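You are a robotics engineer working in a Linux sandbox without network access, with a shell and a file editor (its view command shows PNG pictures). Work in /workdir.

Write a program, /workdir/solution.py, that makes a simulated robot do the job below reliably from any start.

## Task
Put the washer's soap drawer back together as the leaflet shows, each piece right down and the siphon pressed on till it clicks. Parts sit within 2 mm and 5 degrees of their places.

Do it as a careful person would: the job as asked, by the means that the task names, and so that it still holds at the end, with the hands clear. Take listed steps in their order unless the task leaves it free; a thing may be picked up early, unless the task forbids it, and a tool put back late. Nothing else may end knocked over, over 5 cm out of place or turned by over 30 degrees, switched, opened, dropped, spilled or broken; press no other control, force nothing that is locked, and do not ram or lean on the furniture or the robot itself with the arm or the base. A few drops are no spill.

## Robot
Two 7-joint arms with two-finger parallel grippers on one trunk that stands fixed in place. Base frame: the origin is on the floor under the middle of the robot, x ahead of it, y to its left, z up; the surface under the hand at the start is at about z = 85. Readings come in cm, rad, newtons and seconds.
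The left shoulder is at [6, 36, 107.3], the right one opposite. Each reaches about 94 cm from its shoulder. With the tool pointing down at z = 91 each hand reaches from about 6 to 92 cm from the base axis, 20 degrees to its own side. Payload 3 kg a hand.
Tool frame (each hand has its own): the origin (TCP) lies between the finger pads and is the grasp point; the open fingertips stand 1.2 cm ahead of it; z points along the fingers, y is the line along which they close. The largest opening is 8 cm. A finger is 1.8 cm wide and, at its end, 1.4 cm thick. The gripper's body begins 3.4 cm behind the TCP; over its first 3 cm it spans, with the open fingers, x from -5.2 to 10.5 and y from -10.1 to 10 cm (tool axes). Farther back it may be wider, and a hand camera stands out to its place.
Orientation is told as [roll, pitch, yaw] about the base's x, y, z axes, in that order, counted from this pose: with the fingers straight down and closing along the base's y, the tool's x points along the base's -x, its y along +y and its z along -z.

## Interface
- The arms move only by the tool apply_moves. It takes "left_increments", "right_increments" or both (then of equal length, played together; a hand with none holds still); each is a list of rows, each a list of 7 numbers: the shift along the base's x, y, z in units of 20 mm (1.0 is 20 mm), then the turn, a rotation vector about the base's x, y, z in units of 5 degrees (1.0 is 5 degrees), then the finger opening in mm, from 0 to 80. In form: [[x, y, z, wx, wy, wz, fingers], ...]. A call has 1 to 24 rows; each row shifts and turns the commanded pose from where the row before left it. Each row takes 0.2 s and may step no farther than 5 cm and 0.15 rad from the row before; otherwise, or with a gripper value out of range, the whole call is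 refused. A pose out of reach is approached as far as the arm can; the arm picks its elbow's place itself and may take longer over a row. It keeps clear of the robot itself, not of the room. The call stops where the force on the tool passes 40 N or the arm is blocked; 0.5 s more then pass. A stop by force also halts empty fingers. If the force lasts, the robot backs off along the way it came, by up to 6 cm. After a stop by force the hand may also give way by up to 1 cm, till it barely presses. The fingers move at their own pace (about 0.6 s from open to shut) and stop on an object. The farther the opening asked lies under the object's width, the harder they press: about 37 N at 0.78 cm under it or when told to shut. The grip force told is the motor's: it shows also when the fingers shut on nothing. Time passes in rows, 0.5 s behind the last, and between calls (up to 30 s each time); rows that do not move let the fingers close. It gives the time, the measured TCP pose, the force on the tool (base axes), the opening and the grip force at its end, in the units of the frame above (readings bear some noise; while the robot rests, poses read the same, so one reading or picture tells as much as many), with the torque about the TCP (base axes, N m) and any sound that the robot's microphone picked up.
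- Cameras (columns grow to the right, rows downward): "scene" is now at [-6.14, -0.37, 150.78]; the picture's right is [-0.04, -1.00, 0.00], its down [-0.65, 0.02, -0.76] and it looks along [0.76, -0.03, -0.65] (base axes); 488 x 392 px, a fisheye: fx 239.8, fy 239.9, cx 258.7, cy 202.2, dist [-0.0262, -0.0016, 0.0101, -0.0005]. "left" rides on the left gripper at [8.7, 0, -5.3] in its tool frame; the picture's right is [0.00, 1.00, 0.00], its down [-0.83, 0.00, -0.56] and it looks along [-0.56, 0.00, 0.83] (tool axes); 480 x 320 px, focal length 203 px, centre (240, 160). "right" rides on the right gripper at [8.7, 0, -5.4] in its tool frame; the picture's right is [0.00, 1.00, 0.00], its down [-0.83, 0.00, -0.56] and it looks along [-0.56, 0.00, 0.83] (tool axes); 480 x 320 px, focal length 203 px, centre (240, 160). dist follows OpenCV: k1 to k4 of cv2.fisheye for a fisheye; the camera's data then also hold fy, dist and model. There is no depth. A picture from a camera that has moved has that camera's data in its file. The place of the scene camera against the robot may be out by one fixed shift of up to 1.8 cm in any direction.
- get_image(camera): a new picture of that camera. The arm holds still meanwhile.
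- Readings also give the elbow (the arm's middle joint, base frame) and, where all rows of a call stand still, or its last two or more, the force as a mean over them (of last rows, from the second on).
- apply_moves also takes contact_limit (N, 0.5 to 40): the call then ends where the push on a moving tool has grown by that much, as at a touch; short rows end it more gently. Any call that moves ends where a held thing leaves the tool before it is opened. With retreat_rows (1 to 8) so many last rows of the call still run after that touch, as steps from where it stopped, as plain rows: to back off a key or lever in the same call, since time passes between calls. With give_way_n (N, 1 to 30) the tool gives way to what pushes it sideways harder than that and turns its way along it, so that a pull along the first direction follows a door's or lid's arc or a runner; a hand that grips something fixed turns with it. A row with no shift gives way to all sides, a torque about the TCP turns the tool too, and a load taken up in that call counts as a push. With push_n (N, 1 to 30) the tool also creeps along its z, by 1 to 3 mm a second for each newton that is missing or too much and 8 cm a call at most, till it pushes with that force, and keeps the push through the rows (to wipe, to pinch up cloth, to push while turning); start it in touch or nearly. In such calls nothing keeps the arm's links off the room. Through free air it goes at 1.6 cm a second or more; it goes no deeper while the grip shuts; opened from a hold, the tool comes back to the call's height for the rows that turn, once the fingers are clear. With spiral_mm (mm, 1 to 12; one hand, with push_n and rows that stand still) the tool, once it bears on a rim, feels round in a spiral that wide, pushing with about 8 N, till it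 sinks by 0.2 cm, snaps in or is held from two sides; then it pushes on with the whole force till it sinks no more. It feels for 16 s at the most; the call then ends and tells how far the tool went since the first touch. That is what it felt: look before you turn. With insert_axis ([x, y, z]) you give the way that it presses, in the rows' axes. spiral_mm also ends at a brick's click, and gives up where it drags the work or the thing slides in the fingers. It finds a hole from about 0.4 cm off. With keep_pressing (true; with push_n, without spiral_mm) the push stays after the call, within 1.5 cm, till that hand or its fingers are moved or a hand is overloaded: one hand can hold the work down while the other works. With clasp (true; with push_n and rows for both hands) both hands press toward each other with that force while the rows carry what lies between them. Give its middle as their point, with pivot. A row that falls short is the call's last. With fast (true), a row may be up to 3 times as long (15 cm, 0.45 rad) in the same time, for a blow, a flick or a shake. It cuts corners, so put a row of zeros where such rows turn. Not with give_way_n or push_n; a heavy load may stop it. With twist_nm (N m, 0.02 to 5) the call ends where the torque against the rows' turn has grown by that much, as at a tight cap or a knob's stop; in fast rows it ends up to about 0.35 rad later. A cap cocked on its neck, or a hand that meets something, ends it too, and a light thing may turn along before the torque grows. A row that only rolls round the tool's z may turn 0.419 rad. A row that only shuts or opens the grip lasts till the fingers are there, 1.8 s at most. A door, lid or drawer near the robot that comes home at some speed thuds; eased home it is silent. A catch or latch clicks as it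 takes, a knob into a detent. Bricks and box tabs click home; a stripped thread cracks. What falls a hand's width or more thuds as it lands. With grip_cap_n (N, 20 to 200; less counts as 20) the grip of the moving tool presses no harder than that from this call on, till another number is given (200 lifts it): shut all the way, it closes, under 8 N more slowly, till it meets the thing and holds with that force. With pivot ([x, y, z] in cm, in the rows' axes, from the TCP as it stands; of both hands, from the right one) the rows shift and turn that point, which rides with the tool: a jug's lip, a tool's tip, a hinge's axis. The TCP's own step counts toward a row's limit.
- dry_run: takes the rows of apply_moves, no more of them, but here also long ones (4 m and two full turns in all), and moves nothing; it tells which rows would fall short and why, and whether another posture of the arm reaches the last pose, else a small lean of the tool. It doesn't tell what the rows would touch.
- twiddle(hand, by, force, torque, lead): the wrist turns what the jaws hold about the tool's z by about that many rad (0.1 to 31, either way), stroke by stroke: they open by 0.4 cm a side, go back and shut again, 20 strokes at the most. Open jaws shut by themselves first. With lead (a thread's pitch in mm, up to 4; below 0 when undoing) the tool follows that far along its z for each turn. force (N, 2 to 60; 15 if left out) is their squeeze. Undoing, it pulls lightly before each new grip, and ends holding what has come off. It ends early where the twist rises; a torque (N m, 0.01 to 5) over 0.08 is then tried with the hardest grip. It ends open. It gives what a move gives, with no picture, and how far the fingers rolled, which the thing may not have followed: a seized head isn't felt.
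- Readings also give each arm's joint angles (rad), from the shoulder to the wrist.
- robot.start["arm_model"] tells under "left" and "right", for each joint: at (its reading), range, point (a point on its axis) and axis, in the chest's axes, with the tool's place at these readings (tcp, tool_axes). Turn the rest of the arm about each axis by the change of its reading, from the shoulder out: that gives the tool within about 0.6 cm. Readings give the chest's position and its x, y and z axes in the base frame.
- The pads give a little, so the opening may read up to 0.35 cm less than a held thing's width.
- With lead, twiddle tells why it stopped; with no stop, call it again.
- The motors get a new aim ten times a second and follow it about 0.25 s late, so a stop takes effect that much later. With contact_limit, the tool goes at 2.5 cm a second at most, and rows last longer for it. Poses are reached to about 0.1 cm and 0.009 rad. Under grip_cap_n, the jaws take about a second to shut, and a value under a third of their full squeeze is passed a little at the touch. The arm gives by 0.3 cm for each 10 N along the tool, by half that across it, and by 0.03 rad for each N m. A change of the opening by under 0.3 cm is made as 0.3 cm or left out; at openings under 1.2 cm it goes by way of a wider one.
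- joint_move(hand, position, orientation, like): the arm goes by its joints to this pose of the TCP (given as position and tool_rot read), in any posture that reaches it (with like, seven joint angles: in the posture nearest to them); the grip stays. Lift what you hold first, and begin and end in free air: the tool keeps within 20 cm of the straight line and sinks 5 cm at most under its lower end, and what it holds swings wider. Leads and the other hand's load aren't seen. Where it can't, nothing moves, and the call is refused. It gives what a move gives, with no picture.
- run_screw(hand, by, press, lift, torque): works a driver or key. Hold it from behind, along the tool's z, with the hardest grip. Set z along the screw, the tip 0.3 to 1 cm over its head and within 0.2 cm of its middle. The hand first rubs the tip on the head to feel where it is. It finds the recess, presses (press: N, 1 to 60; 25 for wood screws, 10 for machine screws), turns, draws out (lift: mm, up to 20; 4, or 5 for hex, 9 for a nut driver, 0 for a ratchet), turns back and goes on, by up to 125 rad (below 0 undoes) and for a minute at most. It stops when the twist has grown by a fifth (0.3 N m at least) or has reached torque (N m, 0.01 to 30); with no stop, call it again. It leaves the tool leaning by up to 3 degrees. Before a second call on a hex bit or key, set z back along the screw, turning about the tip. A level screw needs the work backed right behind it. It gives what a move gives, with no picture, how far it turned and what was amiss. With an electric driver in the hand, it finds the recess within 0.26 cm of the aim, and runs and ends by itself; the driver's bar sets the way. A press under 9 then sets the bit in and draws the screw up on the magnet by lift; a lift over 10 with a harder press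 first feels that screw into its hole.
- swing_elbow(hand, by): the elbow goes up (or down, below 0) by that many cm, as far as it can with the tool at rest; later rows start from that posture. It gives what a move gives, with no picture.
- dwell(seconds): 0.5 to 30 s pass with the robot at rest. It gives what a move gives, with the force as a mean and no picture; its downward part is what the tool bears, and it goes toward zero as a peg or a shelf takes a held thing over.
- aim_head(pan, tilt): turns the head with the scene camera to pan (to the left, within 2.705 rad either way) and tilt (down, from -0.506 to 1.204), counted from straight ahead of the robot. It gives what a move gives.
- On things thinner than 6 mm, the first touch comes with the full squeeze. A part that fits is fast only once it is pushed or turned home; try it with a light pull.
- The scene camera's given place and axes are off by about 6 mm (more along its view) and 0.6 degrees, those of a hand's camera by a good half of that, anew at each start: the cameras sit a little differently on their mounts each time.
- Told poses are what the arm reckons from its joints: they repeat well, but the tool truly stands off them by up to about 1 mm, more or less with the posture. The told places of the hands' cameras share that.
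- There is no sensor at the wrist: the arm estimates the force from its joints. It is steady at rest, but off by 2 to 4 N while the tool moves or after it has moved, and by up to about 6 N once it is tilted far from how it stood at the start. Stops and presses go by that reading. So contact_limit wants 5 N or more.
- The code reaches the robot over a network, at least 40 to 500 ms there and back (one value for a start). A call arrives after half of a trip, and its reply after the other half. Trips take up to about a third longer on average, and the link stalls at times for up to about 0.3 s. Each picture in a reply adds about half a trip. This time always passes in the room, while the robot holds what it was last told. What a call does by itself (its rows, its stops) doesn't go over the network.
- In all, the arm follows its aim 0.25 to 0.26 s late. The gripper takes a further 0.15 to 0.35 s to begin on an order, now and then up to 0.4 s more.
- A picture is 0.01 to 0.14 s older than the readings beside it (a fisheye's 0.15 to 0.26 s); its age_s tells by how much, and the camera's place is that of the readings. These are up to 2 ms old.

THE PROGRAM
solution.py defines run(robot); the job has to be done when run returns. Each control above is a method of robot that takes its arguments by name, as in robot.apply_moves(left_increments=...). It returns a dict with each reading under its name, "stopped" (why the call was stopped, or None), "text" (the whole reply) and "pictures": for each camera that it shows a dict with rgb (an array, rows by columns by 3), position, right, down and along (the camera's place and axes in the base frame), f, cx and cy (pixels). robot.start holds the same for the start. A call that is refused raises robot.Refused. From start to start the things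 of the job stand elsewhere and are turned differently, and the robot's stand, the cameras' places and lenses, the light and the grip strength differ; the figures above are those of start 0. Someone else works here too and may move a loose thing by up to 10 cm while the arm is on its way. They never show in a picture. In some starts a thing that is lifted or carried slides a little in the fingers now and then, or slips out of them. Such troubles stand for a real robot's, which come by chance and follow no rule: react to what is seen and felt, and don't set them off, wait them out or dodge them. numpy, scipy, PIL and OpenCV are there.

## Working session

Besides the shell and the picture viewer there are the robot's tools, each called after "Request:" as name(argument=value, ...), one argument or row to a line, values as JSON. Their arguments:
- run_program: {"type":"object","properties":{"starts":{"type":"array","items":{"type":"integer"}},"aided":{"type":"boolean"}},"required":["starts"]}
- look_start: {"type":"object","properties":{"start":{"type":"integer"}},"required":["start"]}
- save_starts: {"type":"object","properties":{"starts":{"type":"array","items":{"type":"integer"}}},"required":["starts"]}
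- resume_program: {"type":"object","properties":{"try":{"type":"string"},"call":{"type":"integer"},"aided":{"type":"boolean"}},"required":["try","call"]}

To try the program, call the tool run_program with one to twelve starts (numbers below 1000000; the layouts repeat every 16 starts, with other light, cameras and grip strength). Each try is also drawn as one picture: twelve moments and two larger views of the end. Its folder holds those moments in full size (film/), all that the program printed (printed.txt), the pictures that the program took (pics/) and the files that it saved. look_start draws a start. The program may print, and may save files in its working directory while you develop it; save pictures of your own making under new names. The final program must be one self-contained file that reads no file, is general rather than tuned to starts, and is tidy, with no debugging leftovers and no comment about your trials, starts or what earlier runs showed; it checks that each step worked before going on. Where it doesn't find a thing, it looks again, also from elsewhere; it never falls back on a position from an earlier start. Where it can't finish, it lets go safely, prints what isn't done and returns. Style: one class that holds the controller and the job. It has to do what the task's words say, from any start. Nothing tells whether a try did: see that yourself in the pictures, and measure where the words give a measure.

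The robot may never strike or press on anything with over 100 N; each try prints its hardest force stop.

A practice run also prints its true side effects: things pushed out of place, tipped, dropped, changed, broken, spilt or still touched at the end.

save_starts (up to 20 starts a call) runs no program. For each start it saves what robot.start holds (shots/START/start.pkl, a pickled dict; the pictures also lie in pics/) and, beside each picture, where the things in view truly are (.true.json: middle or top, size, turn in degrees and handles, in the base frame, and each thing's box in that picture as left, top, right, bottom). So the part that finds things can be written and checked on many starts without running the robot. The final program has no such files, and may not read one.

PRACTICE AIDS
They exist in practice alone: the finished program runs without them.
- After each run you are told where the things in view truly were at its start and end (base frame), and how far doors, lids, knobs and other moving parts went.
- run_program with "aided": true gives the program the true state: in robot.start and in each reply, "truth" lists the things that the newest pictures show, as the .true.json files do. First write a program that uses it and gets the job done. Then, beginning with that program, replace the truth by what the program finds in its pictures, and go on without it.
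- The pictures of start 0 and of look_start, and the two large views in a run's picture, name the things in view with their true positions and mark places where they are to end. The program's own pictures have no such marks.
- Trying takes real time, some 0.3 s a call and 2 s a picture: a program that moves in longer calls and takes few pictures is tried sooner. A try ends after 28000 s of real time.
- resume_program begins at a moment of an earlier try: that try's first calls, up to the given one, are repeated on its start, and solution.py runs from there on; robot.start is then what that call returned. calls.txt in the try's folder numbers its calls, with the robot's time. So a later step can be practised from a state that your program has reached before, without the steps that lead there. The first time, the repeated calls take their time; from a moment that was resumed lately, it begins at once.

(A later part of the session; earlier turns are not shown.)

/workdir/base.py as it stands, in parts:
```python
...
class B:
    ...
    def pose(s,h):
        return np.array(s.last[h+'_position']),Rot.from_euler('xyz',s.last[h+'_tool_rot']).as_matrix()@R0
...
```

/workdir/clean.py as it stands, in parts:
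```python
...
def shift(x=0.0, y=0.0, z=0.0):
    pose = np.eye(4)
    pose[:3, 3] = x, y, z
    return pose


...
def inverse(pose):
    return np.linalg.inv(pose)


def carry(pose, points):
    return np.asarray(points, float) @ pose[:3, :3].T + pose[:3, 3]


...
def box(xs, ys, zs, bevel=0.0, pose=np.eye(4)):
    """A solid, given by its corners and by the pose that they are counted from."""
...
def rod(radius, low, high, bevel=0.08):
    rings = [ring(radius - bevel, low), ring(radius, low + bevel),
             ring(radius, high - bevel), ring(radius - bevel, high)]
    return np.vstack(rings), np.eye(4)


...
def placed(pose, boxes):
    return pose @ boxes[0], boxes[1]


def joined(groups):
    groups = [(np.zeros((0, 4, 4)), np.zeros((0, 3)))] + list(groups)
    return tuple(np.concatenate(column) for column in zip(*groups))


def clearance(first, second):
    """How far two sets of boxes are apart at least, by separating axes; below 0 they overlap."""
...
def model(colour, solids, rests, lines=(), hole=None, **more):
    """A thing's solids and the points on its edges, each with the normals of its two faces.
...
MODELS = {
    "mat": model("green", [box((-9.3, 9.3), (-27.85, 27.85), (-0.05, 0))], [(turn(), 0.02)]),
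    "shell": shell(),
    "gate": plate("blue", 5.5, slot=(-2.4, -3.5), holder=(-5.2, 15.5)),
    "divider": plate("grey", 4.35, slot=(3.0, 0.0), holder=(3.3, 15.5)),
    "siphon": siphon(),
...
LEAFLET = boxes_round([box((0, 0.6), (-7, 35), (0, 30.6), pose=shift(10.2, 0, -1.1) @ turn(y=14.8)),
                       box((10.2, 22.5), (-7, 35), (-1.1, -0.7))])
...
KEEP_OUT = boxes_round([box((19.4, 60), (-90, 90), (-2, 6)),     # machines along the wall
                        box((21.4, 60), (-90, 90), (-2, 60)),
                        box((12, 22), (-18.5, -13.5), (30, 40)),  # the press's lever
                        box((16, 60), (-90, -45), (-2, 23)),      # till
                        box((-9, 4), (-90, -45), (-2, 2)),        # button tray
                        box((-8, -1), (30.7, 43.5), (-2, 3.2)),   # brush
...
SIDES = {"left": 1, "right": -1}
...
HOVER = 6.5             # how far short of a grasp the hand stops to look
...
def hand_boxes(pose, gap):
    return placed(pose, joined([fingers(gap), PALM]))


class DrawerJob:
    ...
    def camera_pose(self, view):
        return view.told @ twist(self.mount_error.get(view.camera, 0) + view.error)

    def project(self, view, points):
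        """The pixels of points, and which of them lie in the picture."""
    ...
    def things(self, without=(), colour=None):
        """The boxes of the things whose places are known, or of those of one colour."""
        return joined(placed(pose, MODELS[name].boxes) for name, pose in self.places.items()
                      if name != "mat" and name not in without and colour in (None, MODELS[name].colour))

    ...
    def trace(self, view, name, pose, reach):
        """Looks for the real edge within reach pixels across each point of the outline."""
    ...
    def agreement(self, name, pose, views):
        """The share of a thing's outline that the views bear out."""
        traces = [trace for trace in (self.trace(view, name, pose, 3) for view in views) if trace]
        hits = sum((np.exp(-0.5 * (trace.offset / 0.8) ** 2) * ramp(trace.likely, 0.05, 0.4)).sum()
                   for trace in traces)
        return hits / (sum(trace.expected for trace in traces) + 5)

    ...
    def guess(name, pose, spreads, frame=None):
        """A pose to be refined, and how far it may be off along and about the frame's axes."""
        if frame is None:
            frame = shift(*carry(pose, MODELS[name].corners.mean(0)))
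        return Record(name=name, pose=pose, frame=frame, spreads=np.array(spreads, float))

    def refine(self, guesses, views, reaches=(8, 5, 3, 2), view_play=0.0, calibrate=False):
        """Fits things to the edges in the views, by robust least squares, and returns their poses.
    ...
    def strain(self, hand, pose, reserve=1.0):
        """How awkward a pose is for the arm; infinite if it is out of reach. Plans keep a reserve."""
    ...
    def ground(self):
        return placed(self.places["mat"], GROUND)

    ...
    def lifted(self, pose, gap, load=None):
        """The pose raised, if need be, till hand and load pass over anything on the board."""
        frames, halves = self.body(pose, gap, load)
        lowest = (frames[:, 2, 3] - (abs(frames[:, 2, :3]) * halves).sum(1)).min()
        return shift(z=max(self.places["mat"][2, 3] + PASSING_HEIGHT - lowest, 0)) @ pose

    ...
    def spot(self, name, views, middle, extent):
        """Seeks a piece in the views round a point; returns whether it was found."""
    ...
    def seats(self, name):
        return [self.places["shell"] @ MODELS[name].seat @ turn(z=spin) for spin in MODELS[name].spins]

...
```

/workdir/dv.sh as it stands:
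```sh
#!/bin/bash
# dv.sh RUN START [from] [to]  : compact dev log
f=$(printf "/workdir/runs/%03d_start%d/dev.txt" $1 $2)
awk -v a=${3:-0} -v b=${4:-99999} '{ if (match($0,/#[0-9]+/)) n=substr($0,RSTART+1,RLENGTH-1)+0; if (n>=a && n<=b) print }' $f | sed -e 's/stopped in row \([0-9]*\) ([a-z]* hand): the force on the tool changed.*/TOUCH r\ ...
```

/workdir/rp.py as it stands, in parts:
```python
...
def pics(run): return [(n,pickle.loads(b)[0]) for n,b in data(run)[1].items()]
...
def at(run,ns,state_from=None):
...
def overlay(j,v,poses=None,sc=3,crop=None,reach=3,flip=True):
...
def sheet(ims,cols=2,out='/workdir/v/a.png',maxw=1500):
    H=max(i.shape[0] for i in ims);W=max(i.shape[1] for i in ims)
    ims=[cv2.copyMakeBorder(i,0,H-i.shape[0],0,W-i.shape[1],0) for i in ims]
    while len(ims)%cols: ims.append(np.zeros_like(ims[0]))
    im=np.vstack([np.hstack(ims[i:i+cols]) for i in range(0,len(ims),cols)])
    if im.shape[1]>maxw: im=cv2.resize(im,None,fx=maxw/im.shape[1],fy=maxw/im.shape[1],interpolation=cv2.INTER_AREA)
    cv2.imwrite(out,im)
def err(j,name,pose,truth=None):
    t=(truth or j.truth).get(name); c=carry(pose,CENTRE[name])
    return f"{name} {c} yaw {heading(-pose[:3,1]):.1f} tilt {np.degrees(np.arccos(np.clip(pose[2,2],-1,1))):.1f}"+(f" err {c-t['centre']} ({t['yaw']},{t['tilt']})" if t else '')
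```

```bash
cd /workdir && ./dv.sh 11 12 45 100; echo ...;  ./dv.sh 11 12 225 340
```

```text
 #51 fit 3x12 0.35 shell [65.63 -5.28 88.9 ] yaw -90.4 tilt 0.3 | err [ 0.13 -0.08 0.3 ] yaw -90.0 tilt 0
 mounts {'left': array([-0.25, -0.47, 0.06, -0.28, -0.06, 0.13]), 'right': array([ 0.17, -0.25, -0.95, 0.21, 0.2 , -0.28])} {'left': array([0.97, 1. , 1.02], dtype=float3
 mat [65.41 -3.99 86.22] yaw -89.8 tilt 0.1 | err [-0.09 0.01 0.02] yaw -90.0 tilt 0 0.75
 shell [65.41 -5.15 88.65] yaw -89.8 tilt 0.1 | err [-0.09 0.05 0.05] yaw -90.0 tilt 0 0.83
 #51 fit 1x12 0.43 gate [60.15 11.55 89.48] yaw -89.8 tilt 0.4 | err [-0.15 0.05 0.08] yaw -90.0 tilt 0
 #51 fit 1x12 0.38 divider [68.65 11.52 89.39] yaw -89.5 tilt 0.2 | err [-0.15 0.02 -0.01] yaw -90.0 tilt 0
 #51 fit 7x12 0.68 front [65.31 8.42 89.66] yaw -93.8 tilt 0.7 | err [-0.09 0.02 0.06] yaw -94.0 tilt 0
 #51 fit 7x12 0.72 cover [ 62.24 -30.03 87.44] yaw 40.9 tilt 0.3 | err [-0.06 0.07 0.14] yaw 41.0 tilt 0
 #51 fit 7x12 0.77 siphon [ 71.49 -18.48 87.13] yaw 144.6 tilt 90.0 | err [-0.01 0.12 0.13] yaw -130.0 tilt 90
 mounts {'left': array([-0.26, -0.48, 0.06, -0.29, -0.05, 0.14]), 'right': array([ 0.17, -0.24, -0.95, 0.22, 0.21, -0.28])} {'left': array([0.97, 1. , 1.02], dtype=float3
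 mat [65.41 -3.97 86.21] yaw -89.8 tilt 0.0 | err [-0.09 0.03 0.01] yaw -90.0 tilt 0 0.87
 shell [65.4 -5.15 88.62] yaw -89.8 tilt 0.3 | err [-0.1 0.05 0.02] yaw -90.0 tilt 0 0.85
 gate [60.15 11.57 89.47] yaw -89.8 tilt 0.8 | err [-0.15 0.07 0.07] yaw -90.0 tilt 0 0.74
 divider [68.66 11.56 89.41] yaw -89.7 tilt 0.2 | err [-0.14 0.06 0.01] yaw -90.0 tilt 0 0.58
 front [65.31 8.49 89.63] yaw -93.6 tilt 0.1 | err [-0.09 0.09 0.03] yaw -94.0 tilt 0 0.81
 cover [ 62.22 -30.08 87.43] yaw 41.0 tilt 0.6 | err [-0.08 0.02 0.13] yaw 41.0 tilt 0 0.77
 siphon [ 71.48 -18.5 87.09] yaw 144.7 tilt 90.0 | err [-0.02 0.1 0.09] yaw -130.0 tilt 90 0.82
#51 t=77 PICK front left cost 0.0 open 3.2 w 1.6 [ 65.27 8.84 92.77 -0.65 -10.04 -3.61] in piece [-0.06 0. 6.64] [ 0.17 0. -0.98]
 #58 fit 1x1 0.87 front [65.42 8.42 89.64] yaw -93.6 tilt 0.1 | err [0.02 0.02 0.04] yaw -94.0 tilt 0
 #61 left [65.41, 8.72, 92.72] F[0.9, -0.2, 1.2] gap 3.19 
 #64 left [65.38, 8.76, 98.49] F[0.4, 0.2, -0.6] gap 0.0 stopped in row 5 (left hand): the held thing left the tool; the commanded pose is now the measured one
gate: the front has slipped out of the fingers
#64 t=117 SEARCH front
 #79 fit 7x4 0.84 front [65.14 8.47 89.66] yaw -93.4 tilt 0.1 | err [-0.16 -0.03 0.06] yaw -93.0 tilt 0
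#79 t=139 PICK front right cost 0.0 open 3.2 w 1.6 [ 65.1 8.82 92.8 -0.5 -10.06 -3.46] in piece [-0.06 0. 6.64] [ 0.17 0. -0.98]
 #85 fit 1x1 0.80 front [65.31 8.5 89.67] yaw -93.4 tilt 0.1 | err [0.01 0. 0.07] yaw -93.0 tilt 0
 #88 right [65.32, 8.95, 92.78] F[0.5, -0.7, 0.8] gap 3.19 
#91 t=163 ASIDE front
 dry: right hand would fall short: row 9, 10, 12, 13, 14 (row 9: the arm would meet the other arm; short by 1.2 cm and 0.07 rad; no clear posture reaches the last pos
 dry: right hand would fall short: row 10, 11, 12 (row 10: the arm would meet the other arm; short by 1.5 cm and 0.07 rad; no clear posture reaches the last pose from
 dry: right hand would fall short: row 10, 11, 12, 13 (row 10: the arm would meet the other arm; short by 0.8 cm and 0.035 rad; no clear posture reaches the last pose
...
 #225 fit 7x4 0.86 siphon [ 71.3 -18.35 87.13] yaw 144.7 tilt 90.2 | err [-0.1 0.15 0.13] yaw 145.0 tilt 90
siphon: there is no way to take the siphon
#225 t=345 SEARCH siphon
 #238 fit 7x4 0.81 siphon [ 71.34 -18.31 87.12] yaw 144.8 tilt 89.2 | err [-0.06 0.19 0.12] yaw 145.0 tilt 90
#238 t=363 PICK siphon right cost 3.3 open 3.0 w 1.4 [ 70.03 -20.16 87.89 23.9 -16.85 54.82] in piece [-0.74 0. 5.67] [ 0.87 0. -0.5 ]
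 #243 fit 1x1 0.00 siphon
siphon: the siphon is not where it was
#243 t=369 SEARCH siphon
 #257 fit 7x4 0.87 siphon [ 72.29 -24.99 87.09] yaw 142.5 tilt 89.2 | err [-0.01 0.11 0.09] yaw -37.0 tilt 90
#257 t=384 PICK siphon right cost 0.1 open 3.4 w 1.8 [ 73.64 -23.23 87.7 11.25 -8.64 52.46] in piece [-0.64 0. 1.19] [ 0.97 0. -0.26]
 #262 fit 1x1 0.74 siphon [ 72.24 -25.04 87.1 ] yaw 142.8 tilt 89.6 | err [-0.06 0.06 0.1 ] yaw -37.0 tilt 90
 #265 right [73.59, -23.34, 87.69] F[-0.9, -0.3, 0.8] gap 3.38 
#268 t=400 HANDOVER [ 45.99 -1.26 95.74 47.68 22.23 -65. ] [ 44.82 1.26 100.39 -47.68 -22.23 -65. ]
 #277 fit 1x2 0.63 siphon [45.31 0.07 97.59] yaw 25.4 tilt 23.0 | err [-0.09 0.07 0.09] yaw -175.0 tilt 23
 hold change [ 0.13 -0.05 0.05] [-0.05 -0.37 -0.28] | siphon [45.31 0.07 97.59] yaw 25.4 tilt 23.0 | err [-0.09 0.07 0.09] yaw -175.0 tilt 23
 #280 left [44.67, 1.33, 100.5] F[0.4, 1.7, 1.2] gap 3.21 
#287 t=436 INSERT siphon left [ 68.27 -12.28 93.16 -28.71 -7.99 -74.97] 3.0
 #298 fit 1x2 0.71 siphon [ 68.11 -12.34 95.14] yaw 15.0 tilt 1.3 | err [-0.19 0.06 0.04] yaw -162.0 tilt 0
 hold change [ 0.07 -0.16 -0.05] [ 0.15 -0.5 -0.06] | siphon [ 68.12 -12.4 95.12] yaw 15.0 tilt 0.7 | err [-0.18 -0. 0.02] yaw -162.0 tilt 0
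 shell [65.34 -5.23 88.65] yaw -90.1 tilt 0.2 | err [-0.16 -0.03 0.05] yaw -90.0 tilt 0 0.80
 #300 left [68.43, -12.32, 93.76] F[0.0, 1.4, 1.2] gap 1.28 
 #301 left [68.46, -12.32, 93.52] F[0.4, 2.0, 2.3] gap 1.28 TOUCH r7
 #302 left [68.51, -12.28, 93.37] F[-5.3, 1.2, 24.5] gap 1.28 heard: snap
 #306 fit 1x2 0.70 siphon [ 68.49 -12.32 90.17] yaw 14.9 tilt 0.3 | err [-0.11 0.08 0.07] yaw -161.0 tilt 0
#306 t=464 PICK cover right cost 0.0 open 2.4 w 0.8 [ 60.59 -31.5 88.4 0.6 -0.25 40.95] in piece [0. 2.15 2.25] [ 0. 0. -1.]
 #314 fit 1x1 0.71 cover [ 62.3 -29.98 87.42] yaw 41.0 tilt 0.4 | err [0. 0.12 0.12] yaw 41.0 tilt 0
 #317 right [60.71, -31.36, 88.49] F[-0.3, 0.7, 0.3] gap 2.39 
#320 t=486 INSERT cover right [ 68.33 -8.38 92.85 -0.05 -0.13 -90.11] 2.4000000000000004
 #330 fit 1x2 0.56 cover [ 68.27 -10.26 95.98] yaw -90.2 tilt 0.8 | err [-0.03 0.14 -0.02] yaw -90.0 tilt 1
 #330 fit 21x2 0.60 cover [ 68.27 -10.07 96. ] yaw -90.3 tilt 0.4 | err [-0.03 0.33 0. ] yaw -90.0 tilt 1
 hold change [ 0.38 -0.05 0.18] [ 0.1 -0.06 0.16] | cover [ 68.26 -10.12 95.96] yaw -90.5 tilt 0.3 | err [-0.04 0.28 -0.04] yaw -90.0 tilt 1
 shell [65.52 -5.07 88.7 ] yaw -89.9 tilt 0.2 | err [-0.08 0.13 0.1 ] yaw -90.0 tilt 0 0.67
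 #333 fit 1x2 0.62 cover [ 68.55 -10.25 95.05] yaw -89.9 tilt 0.7 | err [-0.05 0.45 0.15] yaw -90.0 tilt 2
 hold change [ 0.02 0. -0.03] [0.06 0.07 0.05] | cover [ 68.56 -10.31 94.97] yaw -90.0 tilt 0.5 | err [-0.04 0.39 0.07] yaw -90.0 tilt 2
 shell [65.6 -5.16 88.67] yaw -89.5 tilt 0.2 | err [-0. 0.04 0.07] yaw -90.0 tilt 0 0.77
 #335 right [68.72, -8.68, 95.45] F[0.0, -0.5, 2.0] gap 0.71 TOUCH r6
cover: the cover has caught on its way down
#336 t=509 ASIDE cover
cover: there is no place to lay the cover down
#338 t=513 ASIDE cover
cover: there is no place to lay the cover down
#338 t=513 ASIDE cover
cover: there is no place to lay the cover down
#338 t=513 ASIDE cover
cover: there is no place to lay the cover down
#338 t=513 ASIDE cover
cover: there is no place to lay the cover down
#338 t=513 ASIDE cover
cover: there is no place to lay the cover down
#338 t=513 ASIDE cover
cover: there is no place to lay the cover down
#338 t=513 ASIDE cover
cover: there is no place to lay the cover down
#338 t=513 ASIDE cover
cover: there is no place to lay the cover down
#338 t=513 ASIDE cover
cover: there is no place to lay the cover down
#338 t=513 ASIDE cover
cover: there is no place to lay the cover down
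#338 t=513 ASIDE cover
cover: there is no place to lay the cover down
#338 t=513 ASIDE cover
cover: there is no place to lay the cover down
#338 t=513 ASIDE cover
cover: there is no place to lay the cover down
#338 t=513 ASIDE cover
cover: there is no place to lay the cover down
#338 t=513 ASIDE cover
cover: there is no place to lay the cover down
#338 t=513 ASIDE cover
cover: there is no place to lay the cover down
#338 t=513 ASIDE cover
cover: there is no place to lay the cover down
#338 t=513 ASIDE cover
cover: there is no place to lay the cover down
#338 t=513 ASIDE cover
cover: there is no place to lay the cover down
#338 t=513 ASIDE cover
cover: there is no place to lay the cover down
#338 t=513 ASIDE cover
cover: there is no place to lay the cover down
Giving up: the cover could not be fitted.
Not done: cover, front.
cpu 95 calls 341 pictures 70
```

```bash
cd /workdir
cat > t1.py <<'EOF'
from rp import *
from collections import Counter
def why(j,hand,name,pose,grasp,obst):
    tool=pose@grasp.pose
    if tool[2,2]>=-0.6: return 'tilt'
    if j.strain(hand,tool)==np.inf: return 'strain'
    above=[j.lifted(tool,grasp.width,Record(name=name,grasp=grasp)),j.lifted(tool@shift(z=-HOVER),grasp.width)]
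    if max(j.strain(hand,o) for o in above)==np.inf: return 'above'
    op=grasp.width+.9
    g=clearance(hand_boxes(tool,op),j.ground())
    if g<=(-0.3 if grasp.on_ground else .02): return 'ground %.1f'%g
    for k,b in dict(leaflet=placed(j.places['mat'],LEAFLET),keep=placed(j.places['mat'],KEEP_OUT),things=j.things([name])).items():
        r=clearance(joined(hand_boxes(tool@shift(z=-back),op) for back in (0,2,HOVER)),b)
        if r<.12: return k+' %.1f'%r
    return 'ok'
if __name__=='__main__':
  for run,n,name in (((11,4),-1,'siphon'),((11,3),-1,'siphon'),((11,12),225,'siphon'),((11,1),-1,'cover'),((11,12),-1,'cover'),((11,2),333,'cover')):
    ns=[p[0] for p in pics(run)]
    j,v=at(run,[[k for k in ns if k>n][0] if n>0 else ns[-1]])
    if name not in j.places:
        ns4=[k for k in ns if k<=n or n<0][-4:]
        j,v=at(run,ns4); j.spot(name,v,j.last_seen[name],(20,20))
    print(run,name,err(j,name,j.places[name]),'mat',j.places['mat'][:3,3])
    for hand in SIDES:
        print('  pick',hand,dict(Counter(why(j,hand,name,j.places[name],g,None) for g in MODELS[name].grasps)))
        if name=='cover': print('  seat',hand,dict(Counter(why(j,hand,name,j.seats(name)[0],g,None) for g in MODELS[name].grasps if g.final)))
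EOF
python3 t1.py
```

```text
(11, 4) siphon siphon [ 73.64 -24.29  86.99] yaw -44.9 tilt 90.1 err [ 0.04  0.11 -0.01] (134.0,90) mat [65.48 -8.86 85.99]
  pick left {'tilt': 10, 'strain': 90}
  pick right {'tilt': 10, 'keep -1.1': 1, 'strain': 50, 'things -0.1': 1, 'keep -3.3': 3, 'things -0.9': 1, 'above': 5, 'keep -2.1': 1, 'things -0.5': 1, 'things -1.4': 1, 'things -0.6': 1, 'leaflet -1.2': 1, 'things -1.3': 1, 'ground -0.2': 20, 'keep -3.7': 1, 'ok': 1, 'things -0.0': 1}
(11, 3) siphon siphon [ 87.26 -27.36  85.85] yaw 168.2 tilt 89.0 err [-0.04  0.14 -0.05] (-11.0,90) mat [70.53 -3.93 85.88]
  pick left {'tilt': 10, 'strain': 90}
  pick right {'tilt': 10, 'strain': 62, 'keep -4.8': 2, 'ground -0.3': 4, 'ground -0.2': 14, 'ground -0.1': 8}
(11, 12) siphon siphon [ 71.3  -18.35  87.13] yaw 144.7 tilt 90.2 err [-0.1   0.15  0.13] (145.0,90) mat [65.41 -3.97 86.06]
  pick left {'tilt': 10, 'strain': 66, 'ground -0.2': 16, 'ground -0.1': 6, 'above': 2}
  pick right {'tilt': 10, 'strain': 48, 'keep -0.1': 4, 'things -1.5': 1, 'leaflet -0.5': 1, 'things -1.3': 1, 'above': 5, 'things -0.5': 1, 'things -1.1': 1, 'things -0.1': 1, 'things 0.0': 1, 'things 0.1': 1, 'leaflet -2.3': 1, 'ground -0.2': 16, 'ground -0.1': 8}
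(11, 1) cover cover [ 75.25 -11.81  87.47] yaw -45.5 tilt 0.7 err [0.05 0.09 0.17] (-46.0,0) mat [80.49  6.08 86.09]
  pick left {'strain': 42, 'ok': 4, 'things -0.2': 2, 'tilt': 28, 'things -0.6': 2, 'things -0.8': 2, 'things -1.0': 2, 'things -1.1': 2}
  seat left {'strain': 24, 'things -0.5': 4}
  pick right {'ok': 25, 'things -0.2': 4, 'above': 4, 'things 0.0': 3, 'strain': 6, 'tilt': 28, 'things -0.6': 4, 'things -0.3': 2, 'things -0.8': 2, 'things -1.0': 2, 'things -0.5': 2, 'things -1.1': 2}
  seat right {'strain': 26, 'things -0.5': 2}
(11, 12) cover cover [ 68.56 -10.34  94.95] yaw -89.9 tilt 0.4 err [-0.04  0.36  0.05] (-90.0,2) mat [65.41 -3.97 86.06]
  pick left {'ok': 19, 'strain': 36, 'tilt': 28, 'above': 1}
  seat left {'ok': 1, 'strain': 15, 'leaflet 0.1': 2, 'above': 1, 'leaflet -0.1': 1, 'leaflet -0.2': 1, 'things -0.6': 7}
  pick right {'ok': 50, 'leaflet -0.7': 1, 'above': 3, 'strain': 2, 'tilt': 28}
  seat right {'ok': 2, 'leaflet 0.1': 5, 'leaflet -0.1': 2, 'leaflet 0.0': 4, 'leaflet -0.2': 2, 'things -0.6': 9, 'leaflet -1.4': 1, 'leaflet -2.9': 1, 'strain': 2}
(11, 2) cover cover [42.96 -4.87 86.17] yaw 17.6 tilt 143.5 err [-0.04 -0.07 -0.03] (18.0,143) mat [70.53  5.94 85.92]
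  pick left {'tilt': 56, 'ground -1.2': 20, 'above': 2, 'ground -1.4': 6}
  seat left {'ok': 5, 'above': 1, 'leaflet -0.0': 2, 'strain': 10, 'leaflet -0.2': 2, 'things -0.6': 8}
  pick right {'tilt': 56, 'ground -1.2': 18, 'ground -1.4': 6, 'above': 4}
  seat right {'strain': 16, 'ok': 2, 'leaflet 0.1': 2, 'things -0.6': 8}
```

```bash
cd /workdir && cat > t2.py <<'EOF'
from rp import *
run=(11,12)
print(pics(run)[-8:])
ns=[p[0] for p in pics(run)][-4:]
j,v=at(run,ns[2:])
ims=[overlay(j,x,{k:j.places[k] for k in('cover','shell')},sc=4,crop=8) for x in v]
sheet(ims)
EOF
python3 t2.py
```

```text
[(298, 'left'), (305, 'left'), (306, 'right'), (314, 'right'), (329, 'left'), (330, 'right'), (332, 'left'), (333, 'right')]
```

View /workdir/v/a.png

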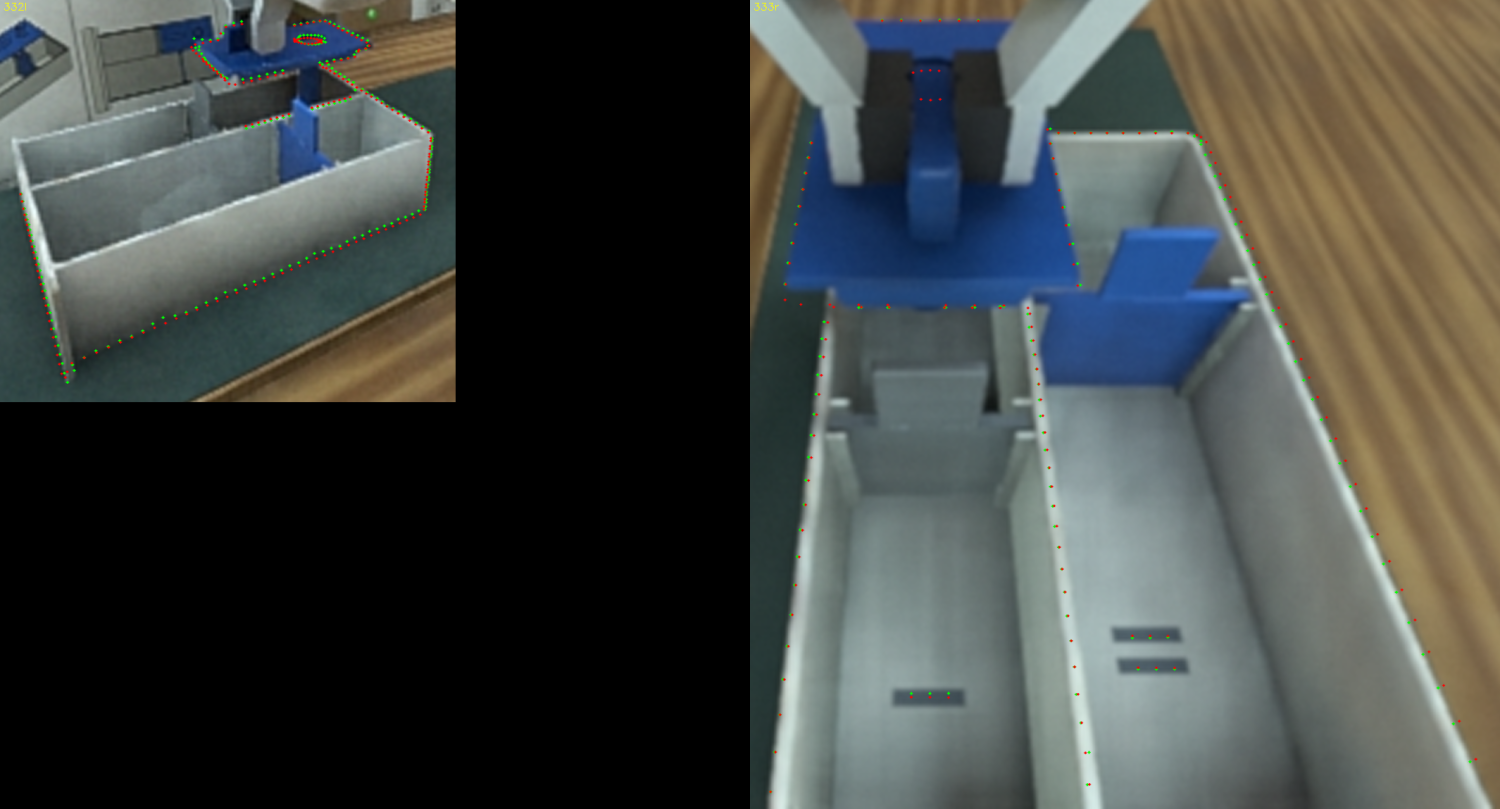

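```bash
cd /workdir && cat > t2.py <<'EOF'
from rp import *
run=(11,2)
P=pics(run); print(P[28:])
ims=[]
for n in (185,186,308,309)+tuple(p[0] for p in P if 320<p[0]<=333)[:2]:
    j,v=at(run,[n]); v=v[0]
    c=v.truth['cover']['centre']; q=j.project(v,np.array([c]))[0][0]
    d=np.linalg.norm(np.array(c)-v.told[:3,3]); r=int(203*6.5/d)
    im=cv2.getRectSubPix(np.ascontiguousarray(v.picture['rgb'][...,::-1]),(2*r,2*r),tuple(map(float,q)))
    im=cv2.resize(im,(500,500),interpolation=cv2.INTER_CUBIC)[::-1,::-1]
    ims.append((255*(im/255.)**.7).astype(np.uint8))
sheet(ims,3)
EOF
python3 t2.py
```

```text
[(154, 'right'), (155, 'left'), (162, 'left'), (163, 'right'), (171, 'right'), (185, 'left'), (186, 'right'), (197, 'left'), (198, 'right'), (209, 'left'), (210, 'right'), (221, 'left'), (222, 'right'), (233, 'left'), (234, 'right'), (245, 'left'), (246, 'right'), (257, 'left'), (258, 'right'), (269, 'left'), (270, 'right'), (282, 'left'), (283, 'right'), (295, 'left'), (296, 'right'), (308, 'left'), (309, 'right'), (323, 'right'), (326, 'right'), (330, 'right'), (333, 'right'), (336, 'right'), (340, 'right'), (343, 'right'), (347, 'right'), (350, 'right'), (353, 'right'), (357, 'right'), (360, 'right'), (363, 'right'), (367, 'right'), (370, 'right'), (374, 'right'), (377, 'right'), (380, 'right'), (384, 'right'), (387, 'right')]
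```

View /workdir/v/a.png

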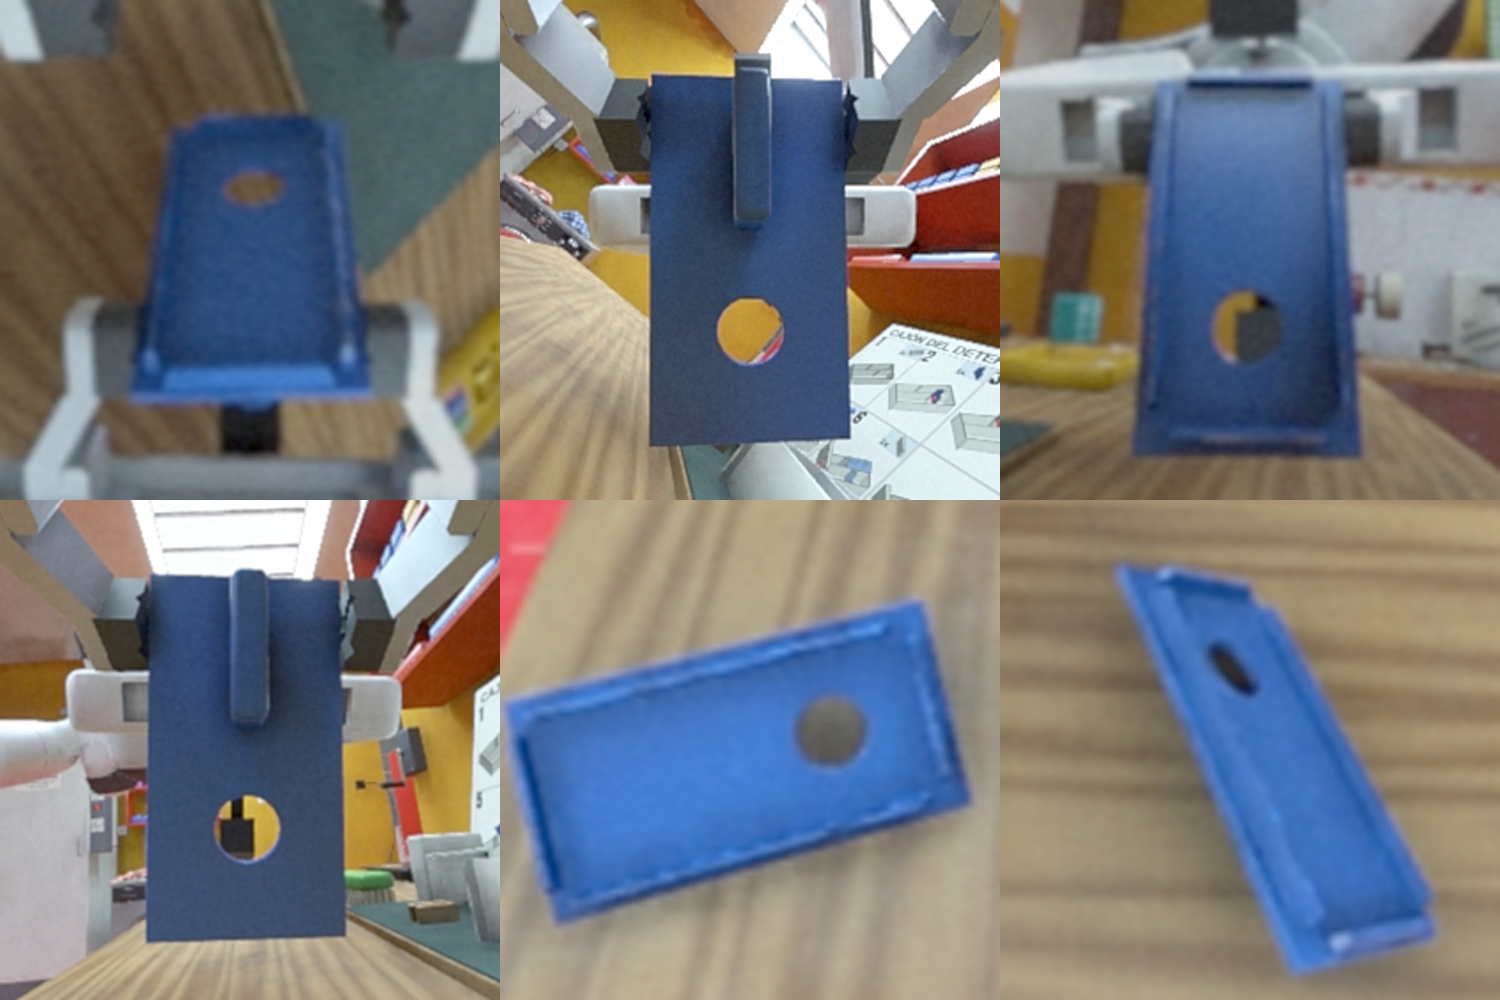

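```bash
cd /workdir && cat > shape.py <<'EOF'
"""fits model dimensions to the pictures of many runs"""
from rp import *
import sys
from scipy.spatial import cKDTree
def m_cover(p):
    s=[box((-p['hx'],p['hx']),(-4.75,4.75),(p['z0'],p['z1'])),box((-0.4,0.4),(p['f0'],p['f1']),(0.8,p['ft']),bevel=0.08)]
    s+=[box((k*(p['rx']-.15),k*p['rx']),(p['ry0'],p['ry1']),(0,p['z0']+.01)) for k in(1,-1)]
    s+=[box((-p['ex'],p['ex']),ys,(0,p['z0']+.01)) for ys in((p['e0'],p['e0']+.15),(p['e1']-.15,p['e1']))]
    return model('blue',s,[],hole=(np.array([0,p['hy'],(p['z0']+p['z1'])/2]),p['hr'],p['z1']-p['z0']))
def m_shell(p):
    z0=p['z0']
    s=[box((x-.1,x+.1),(-9.8,9.8),(z0,5)) for x in(-p['xo']+.1,.6,p['xo']-.1)]
    s+=[box((-p['xo'],p['xo']),(p['y0'],-9.8),(z0,5)),box((-p['fx'],p['fx']),(9.8,p['y1']),(p['fz0'],p['fz'])),box((-5.3,5.3),(-9.8,9.8),(.3,.45))]
    l=[((x-.65,y,p['mz']),(x+.65,y,p['mz']),-1) for x,y in((3,p['m1']),(-2.4,p['m2']),(-2.4,p['m3']))]+[((p['mx'],-9,p['wz']),(p['mx'],9,p['wz']),1)]
    return model('white',s,[],l)
def m_front(p):
    s=[box((-p['hx'],p['hx']),(-.8,.8),(p['z0'],7),bevel=p['b']),box((-p['r1'],-p['r0']),(p['ry'],-.7),(p['z0'],p['rz'])),box((p['r0'],p['r1']),(p['ry'],-.7),(p['z0'],p['rz'])),box((-p['lx'],p['lx']),(p['ly'],-.7),(4.85,p['lz']))]
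    return model('white',s,[])
def m_plate(c):
    return lambda p: model(c,[box((-p['w'],p['w']),(-.15,.15),(0,p['h'])),box((-p['t'],p['t']),(-.15,.15),(p['h'],p['top']))],[])
def m_siphon(p): return model('blue',[rod(p['r0'],0,p['h']),rod(p['r1'],p['h']-.1,p['top'])],[])
def m_mat(p): return model('green',[box((-p['hx'],p['hx']),(-p['hy'],p['hy']),(-.05,0))],[])
DEF={'cover':(m_cover,dict(hx=2.55,z0=.62,z1=.87,f0=.55,f1=3.75,ft=2.5,rx=2.2,ry0=-4.0,ry1=4.4,ex=1.75,e0=-4.45,e1=4.7,hy=-1.95,hr=.85)),
 'shell':(m_shell,dict(z0=.05,xo=5.5,y0=-10,y1=10,fx=6.05,fz=5,fz0=.05,mz=.52,m1=5.02,m2=4.37,m3=3.68,mx=.6,wz=5)),
 'front':(m_front,dict(hx=6.8,z0=0.,b=.18,r1=6.7,r0=5.65,ry=-1.5,rz=5,lx=6.7,ly=-1.5,lz=5.1)),
 'gate':(m_plate('blue'),dict(w=2.75,h=4.4,t=1.1,top=6.6)),'divider':(m_plate('grey'),dict(w=2.175,h=4.4,t=1.1,top=6.6)),
 'siphon':(m_siphon,dict(r0=.9,r1=.7,h=3.4,top=6.8)),'mat':(m_mat,dict(hx=9.3,hy=27.85))}
def sets(runs,name):
    out=[]
    for run in runs:
        P=pics(run); ns=[p[0] for p in P]
        j,v=at(run,ns[1:13],state_from=ns[13])
        if name in j.places: out.append([j,v,j.places[name]])
        for (a,ca),(b,cb) in zip(P[13:],P[14:]):
            if b==a+1:
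                j,v=at(run,[a,b])
                if j.held and name in(j.held.name,'shell') and (name!='shell' or abs(j.places[j.held.name][0,3]-j.places['shell'][0,3])<8): out.append([j,v,j.places[name]])
        if name=='cover' and run==(11,2):
            j,v=at(run,[323,326,330,333]); j.spot('cover',v,j.last_seen['cover'],(20,20)); out.append([j,v,j.places['cover']])
    return out
def fit(name,runs,its=4):
    make,p=DEF[name]; p=dict(p); p0=dict(p); keys=list(p); old=MODELS[name]
    SS=sets(runs,name)
    for it in range(its):
        M=make(p); MODELS[name]=Record(**{**vars(old),**{k:getattr(M,k) for k in('hulls','boxes','corners','points','along','normals','inner','marks')}})
        allp=lambda M: np.vstack([M.points]+([M.marks[0]] if M.marks else []))
        base=allp(M); tree=cKDTree(base); D=[]
        for k in keys:
            q=allp(make({**p,k:p[k]+1e-3})); d,i=cKDTree(q).query(base); D.append(np.where((d<3e-3)[:,None],(q[i]-base)/1e-3,0))
        D=np.stack(D,-1); N=np.eye(len(keys))/.3**2; g=np.array([p[k]-p0[k] for k in keys])/.3**2; ags=[]; res=[]
        for s in SS:
            j,views,pose=s
            pose,=j.refine([j.guess(name,pose,(.3,.3,.3,.05,.05,.05))],views,(5,3,2),view_play=.08); s[2]=pose
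            ag=j.agreement(name,pose,views); ags.append(ag)
            if ag<.55: continue
            nv=len(views); n=len(keys)+6+7*nv; H=np.zeros((n,n)); b=np.zeros(n)
            pri=np.r_[np.full(3,1.),np.full(3,.1),np.tile([.06]*3+[.001]*3+[.2],nv)]; H[len(keys):,len(keys):]=np.diag(pri**-2.)
            for k,v in enumerate(views):
                t=j.trace(v,name,pose,2)
                if not t or not len(t.points): continue
                cam=j.camera_pose(v); X_=carry(pose,t.points); L=carry(inverse(cam),X_)
                miss=((j.project(v,X_)[0]-t.pixels)*t.across).sum(1)
                sl=np.column_stack([t.across,-(t.across*L[:,:2]).sum(1)/L[:,2]])*v.picture['f']/L[:,2:]
                own=sl@(inverse(pose)@cam)[:3,:3].T; J=np.zeros((len(miss),n)); o=len(keys)
                J[:,:o]=np.einsum('ni,nik->nk',own,D[tree.query(t.points)[1]])
                J[:,o:o+6]=np.hstack([own,np.cross(t.points,own)]); J[:,o+6+7*k:o+12+7*k]=-np.hstack([sl,np.cross(L,sl)]); J[:,o+12+7*k]=t.edge
                w=1/(1+(miss/.7)**2)**2/.5**2; H+=J.T@(J*w[:,None]); b+=J.T@(w*miss); res+=list(miss)
            o=len(keys); K=np.linalg.solve(H[o:,o:],H[o:,:o]); N+=H[:o,:o]-H[:o,o:]@K; g+=b[:o]-K.T@b[o:]
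        d=-np.linalg.solve(N,g); sd=np.sqrt(np.diag(np.linalg.inv(N)))
        for k,x in zip(keys,d): p[k]+=float(np.clip(1.3*x,-.15,.15))
        if it in(0,its-1): print(name,it,'agree %.3f'%np.mean(ags),'n',len(ags),'mad %.3f'%np.median(np.abs(res)))
    print('  ',' '.join(f'{k}={p[k]:.2f}({s*100:.0f})' for k,s in zip(keys,sd)))
if __name__=='__main__':
    for name in sys.argv[1:]: fit(name,[(11,s) for s in(1,2,3,4,12)],6)
EOF
(python3 shape.py cover gate divider siphon > v/s1.txt 2>&1 & python3 shape.py shell front mat > v/s2.txt 2>&1; wait; cat v/s1.txt v/s2.txt)
```

```text
cover 0 agree 0.675 n 19 mad 0.240
cover 5 agree 0.706 n 19 mad 0.267
   hx=2.54(0) z0=0.42(1) z1=0.63(1) f0=0.56(12) f1=3.96(4) ft=2.22(3) rx=2.23(1) ry0=-3.70(5) ry1=4.56(3) ex=1.67(1) e0=-4.58(1) e1=4.77(1) hy=-1.96(0) hr=0.82(0)
gate 0 agree 0.826 n 10 mad 0.191
gate 5 agree 0.850 n 10 mad 0.158
   w=2.75(0) h=4.31(1) t=1.06(1) top=6.45(2)
divider 0 agree 0.633 n 10 mad 0.275
divider 5 agree 0.644 n 10 mad 0.251
   w=2.19(1) h=4.26(2) t=1.07(1) top=6.37(3)
siphon 0 agree 0.687 n 13 mad 0.290
siphon 5 agree 0.736 n 13 mad 0.186
   r0=0.86(0) r1=0.67(0) h=3.41(1) top=6.78(1)
shell 0 agree 0.788 n 22 mad 0.224
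shell 5 agree 0.825 n 22 mad 0.166
   z0=0.13(1) xo=5.47(0) y0=-9.93(1) y1=10.03(1) fx=6.09(0) fz=4.90(1) fz0=0.16(2) mz=0.38(1) m1=5.03(1) m2=4.39(1) m3=3.70(1) mx=0.54(0) wz=4.95(0)
front 0 agree 0.805 n 5 mad 0.244
front 5 agree 0.852 n 5 mad 0.146
   hx=6.79(1) z0=0.03(2) b=0.24(1) r1=6.59(1) r0=5.59(1) ry=-1.50(1) rz=5.20(2) lx=6.62(1) ly=-1.49(1) lz=5.19(2)
mat 0 agree 0.903 n 5 mad 0.180
mat 5 agree 0.904 n 5 mad 0.169
   hx=9.29(1) hy=27.81(1)
```

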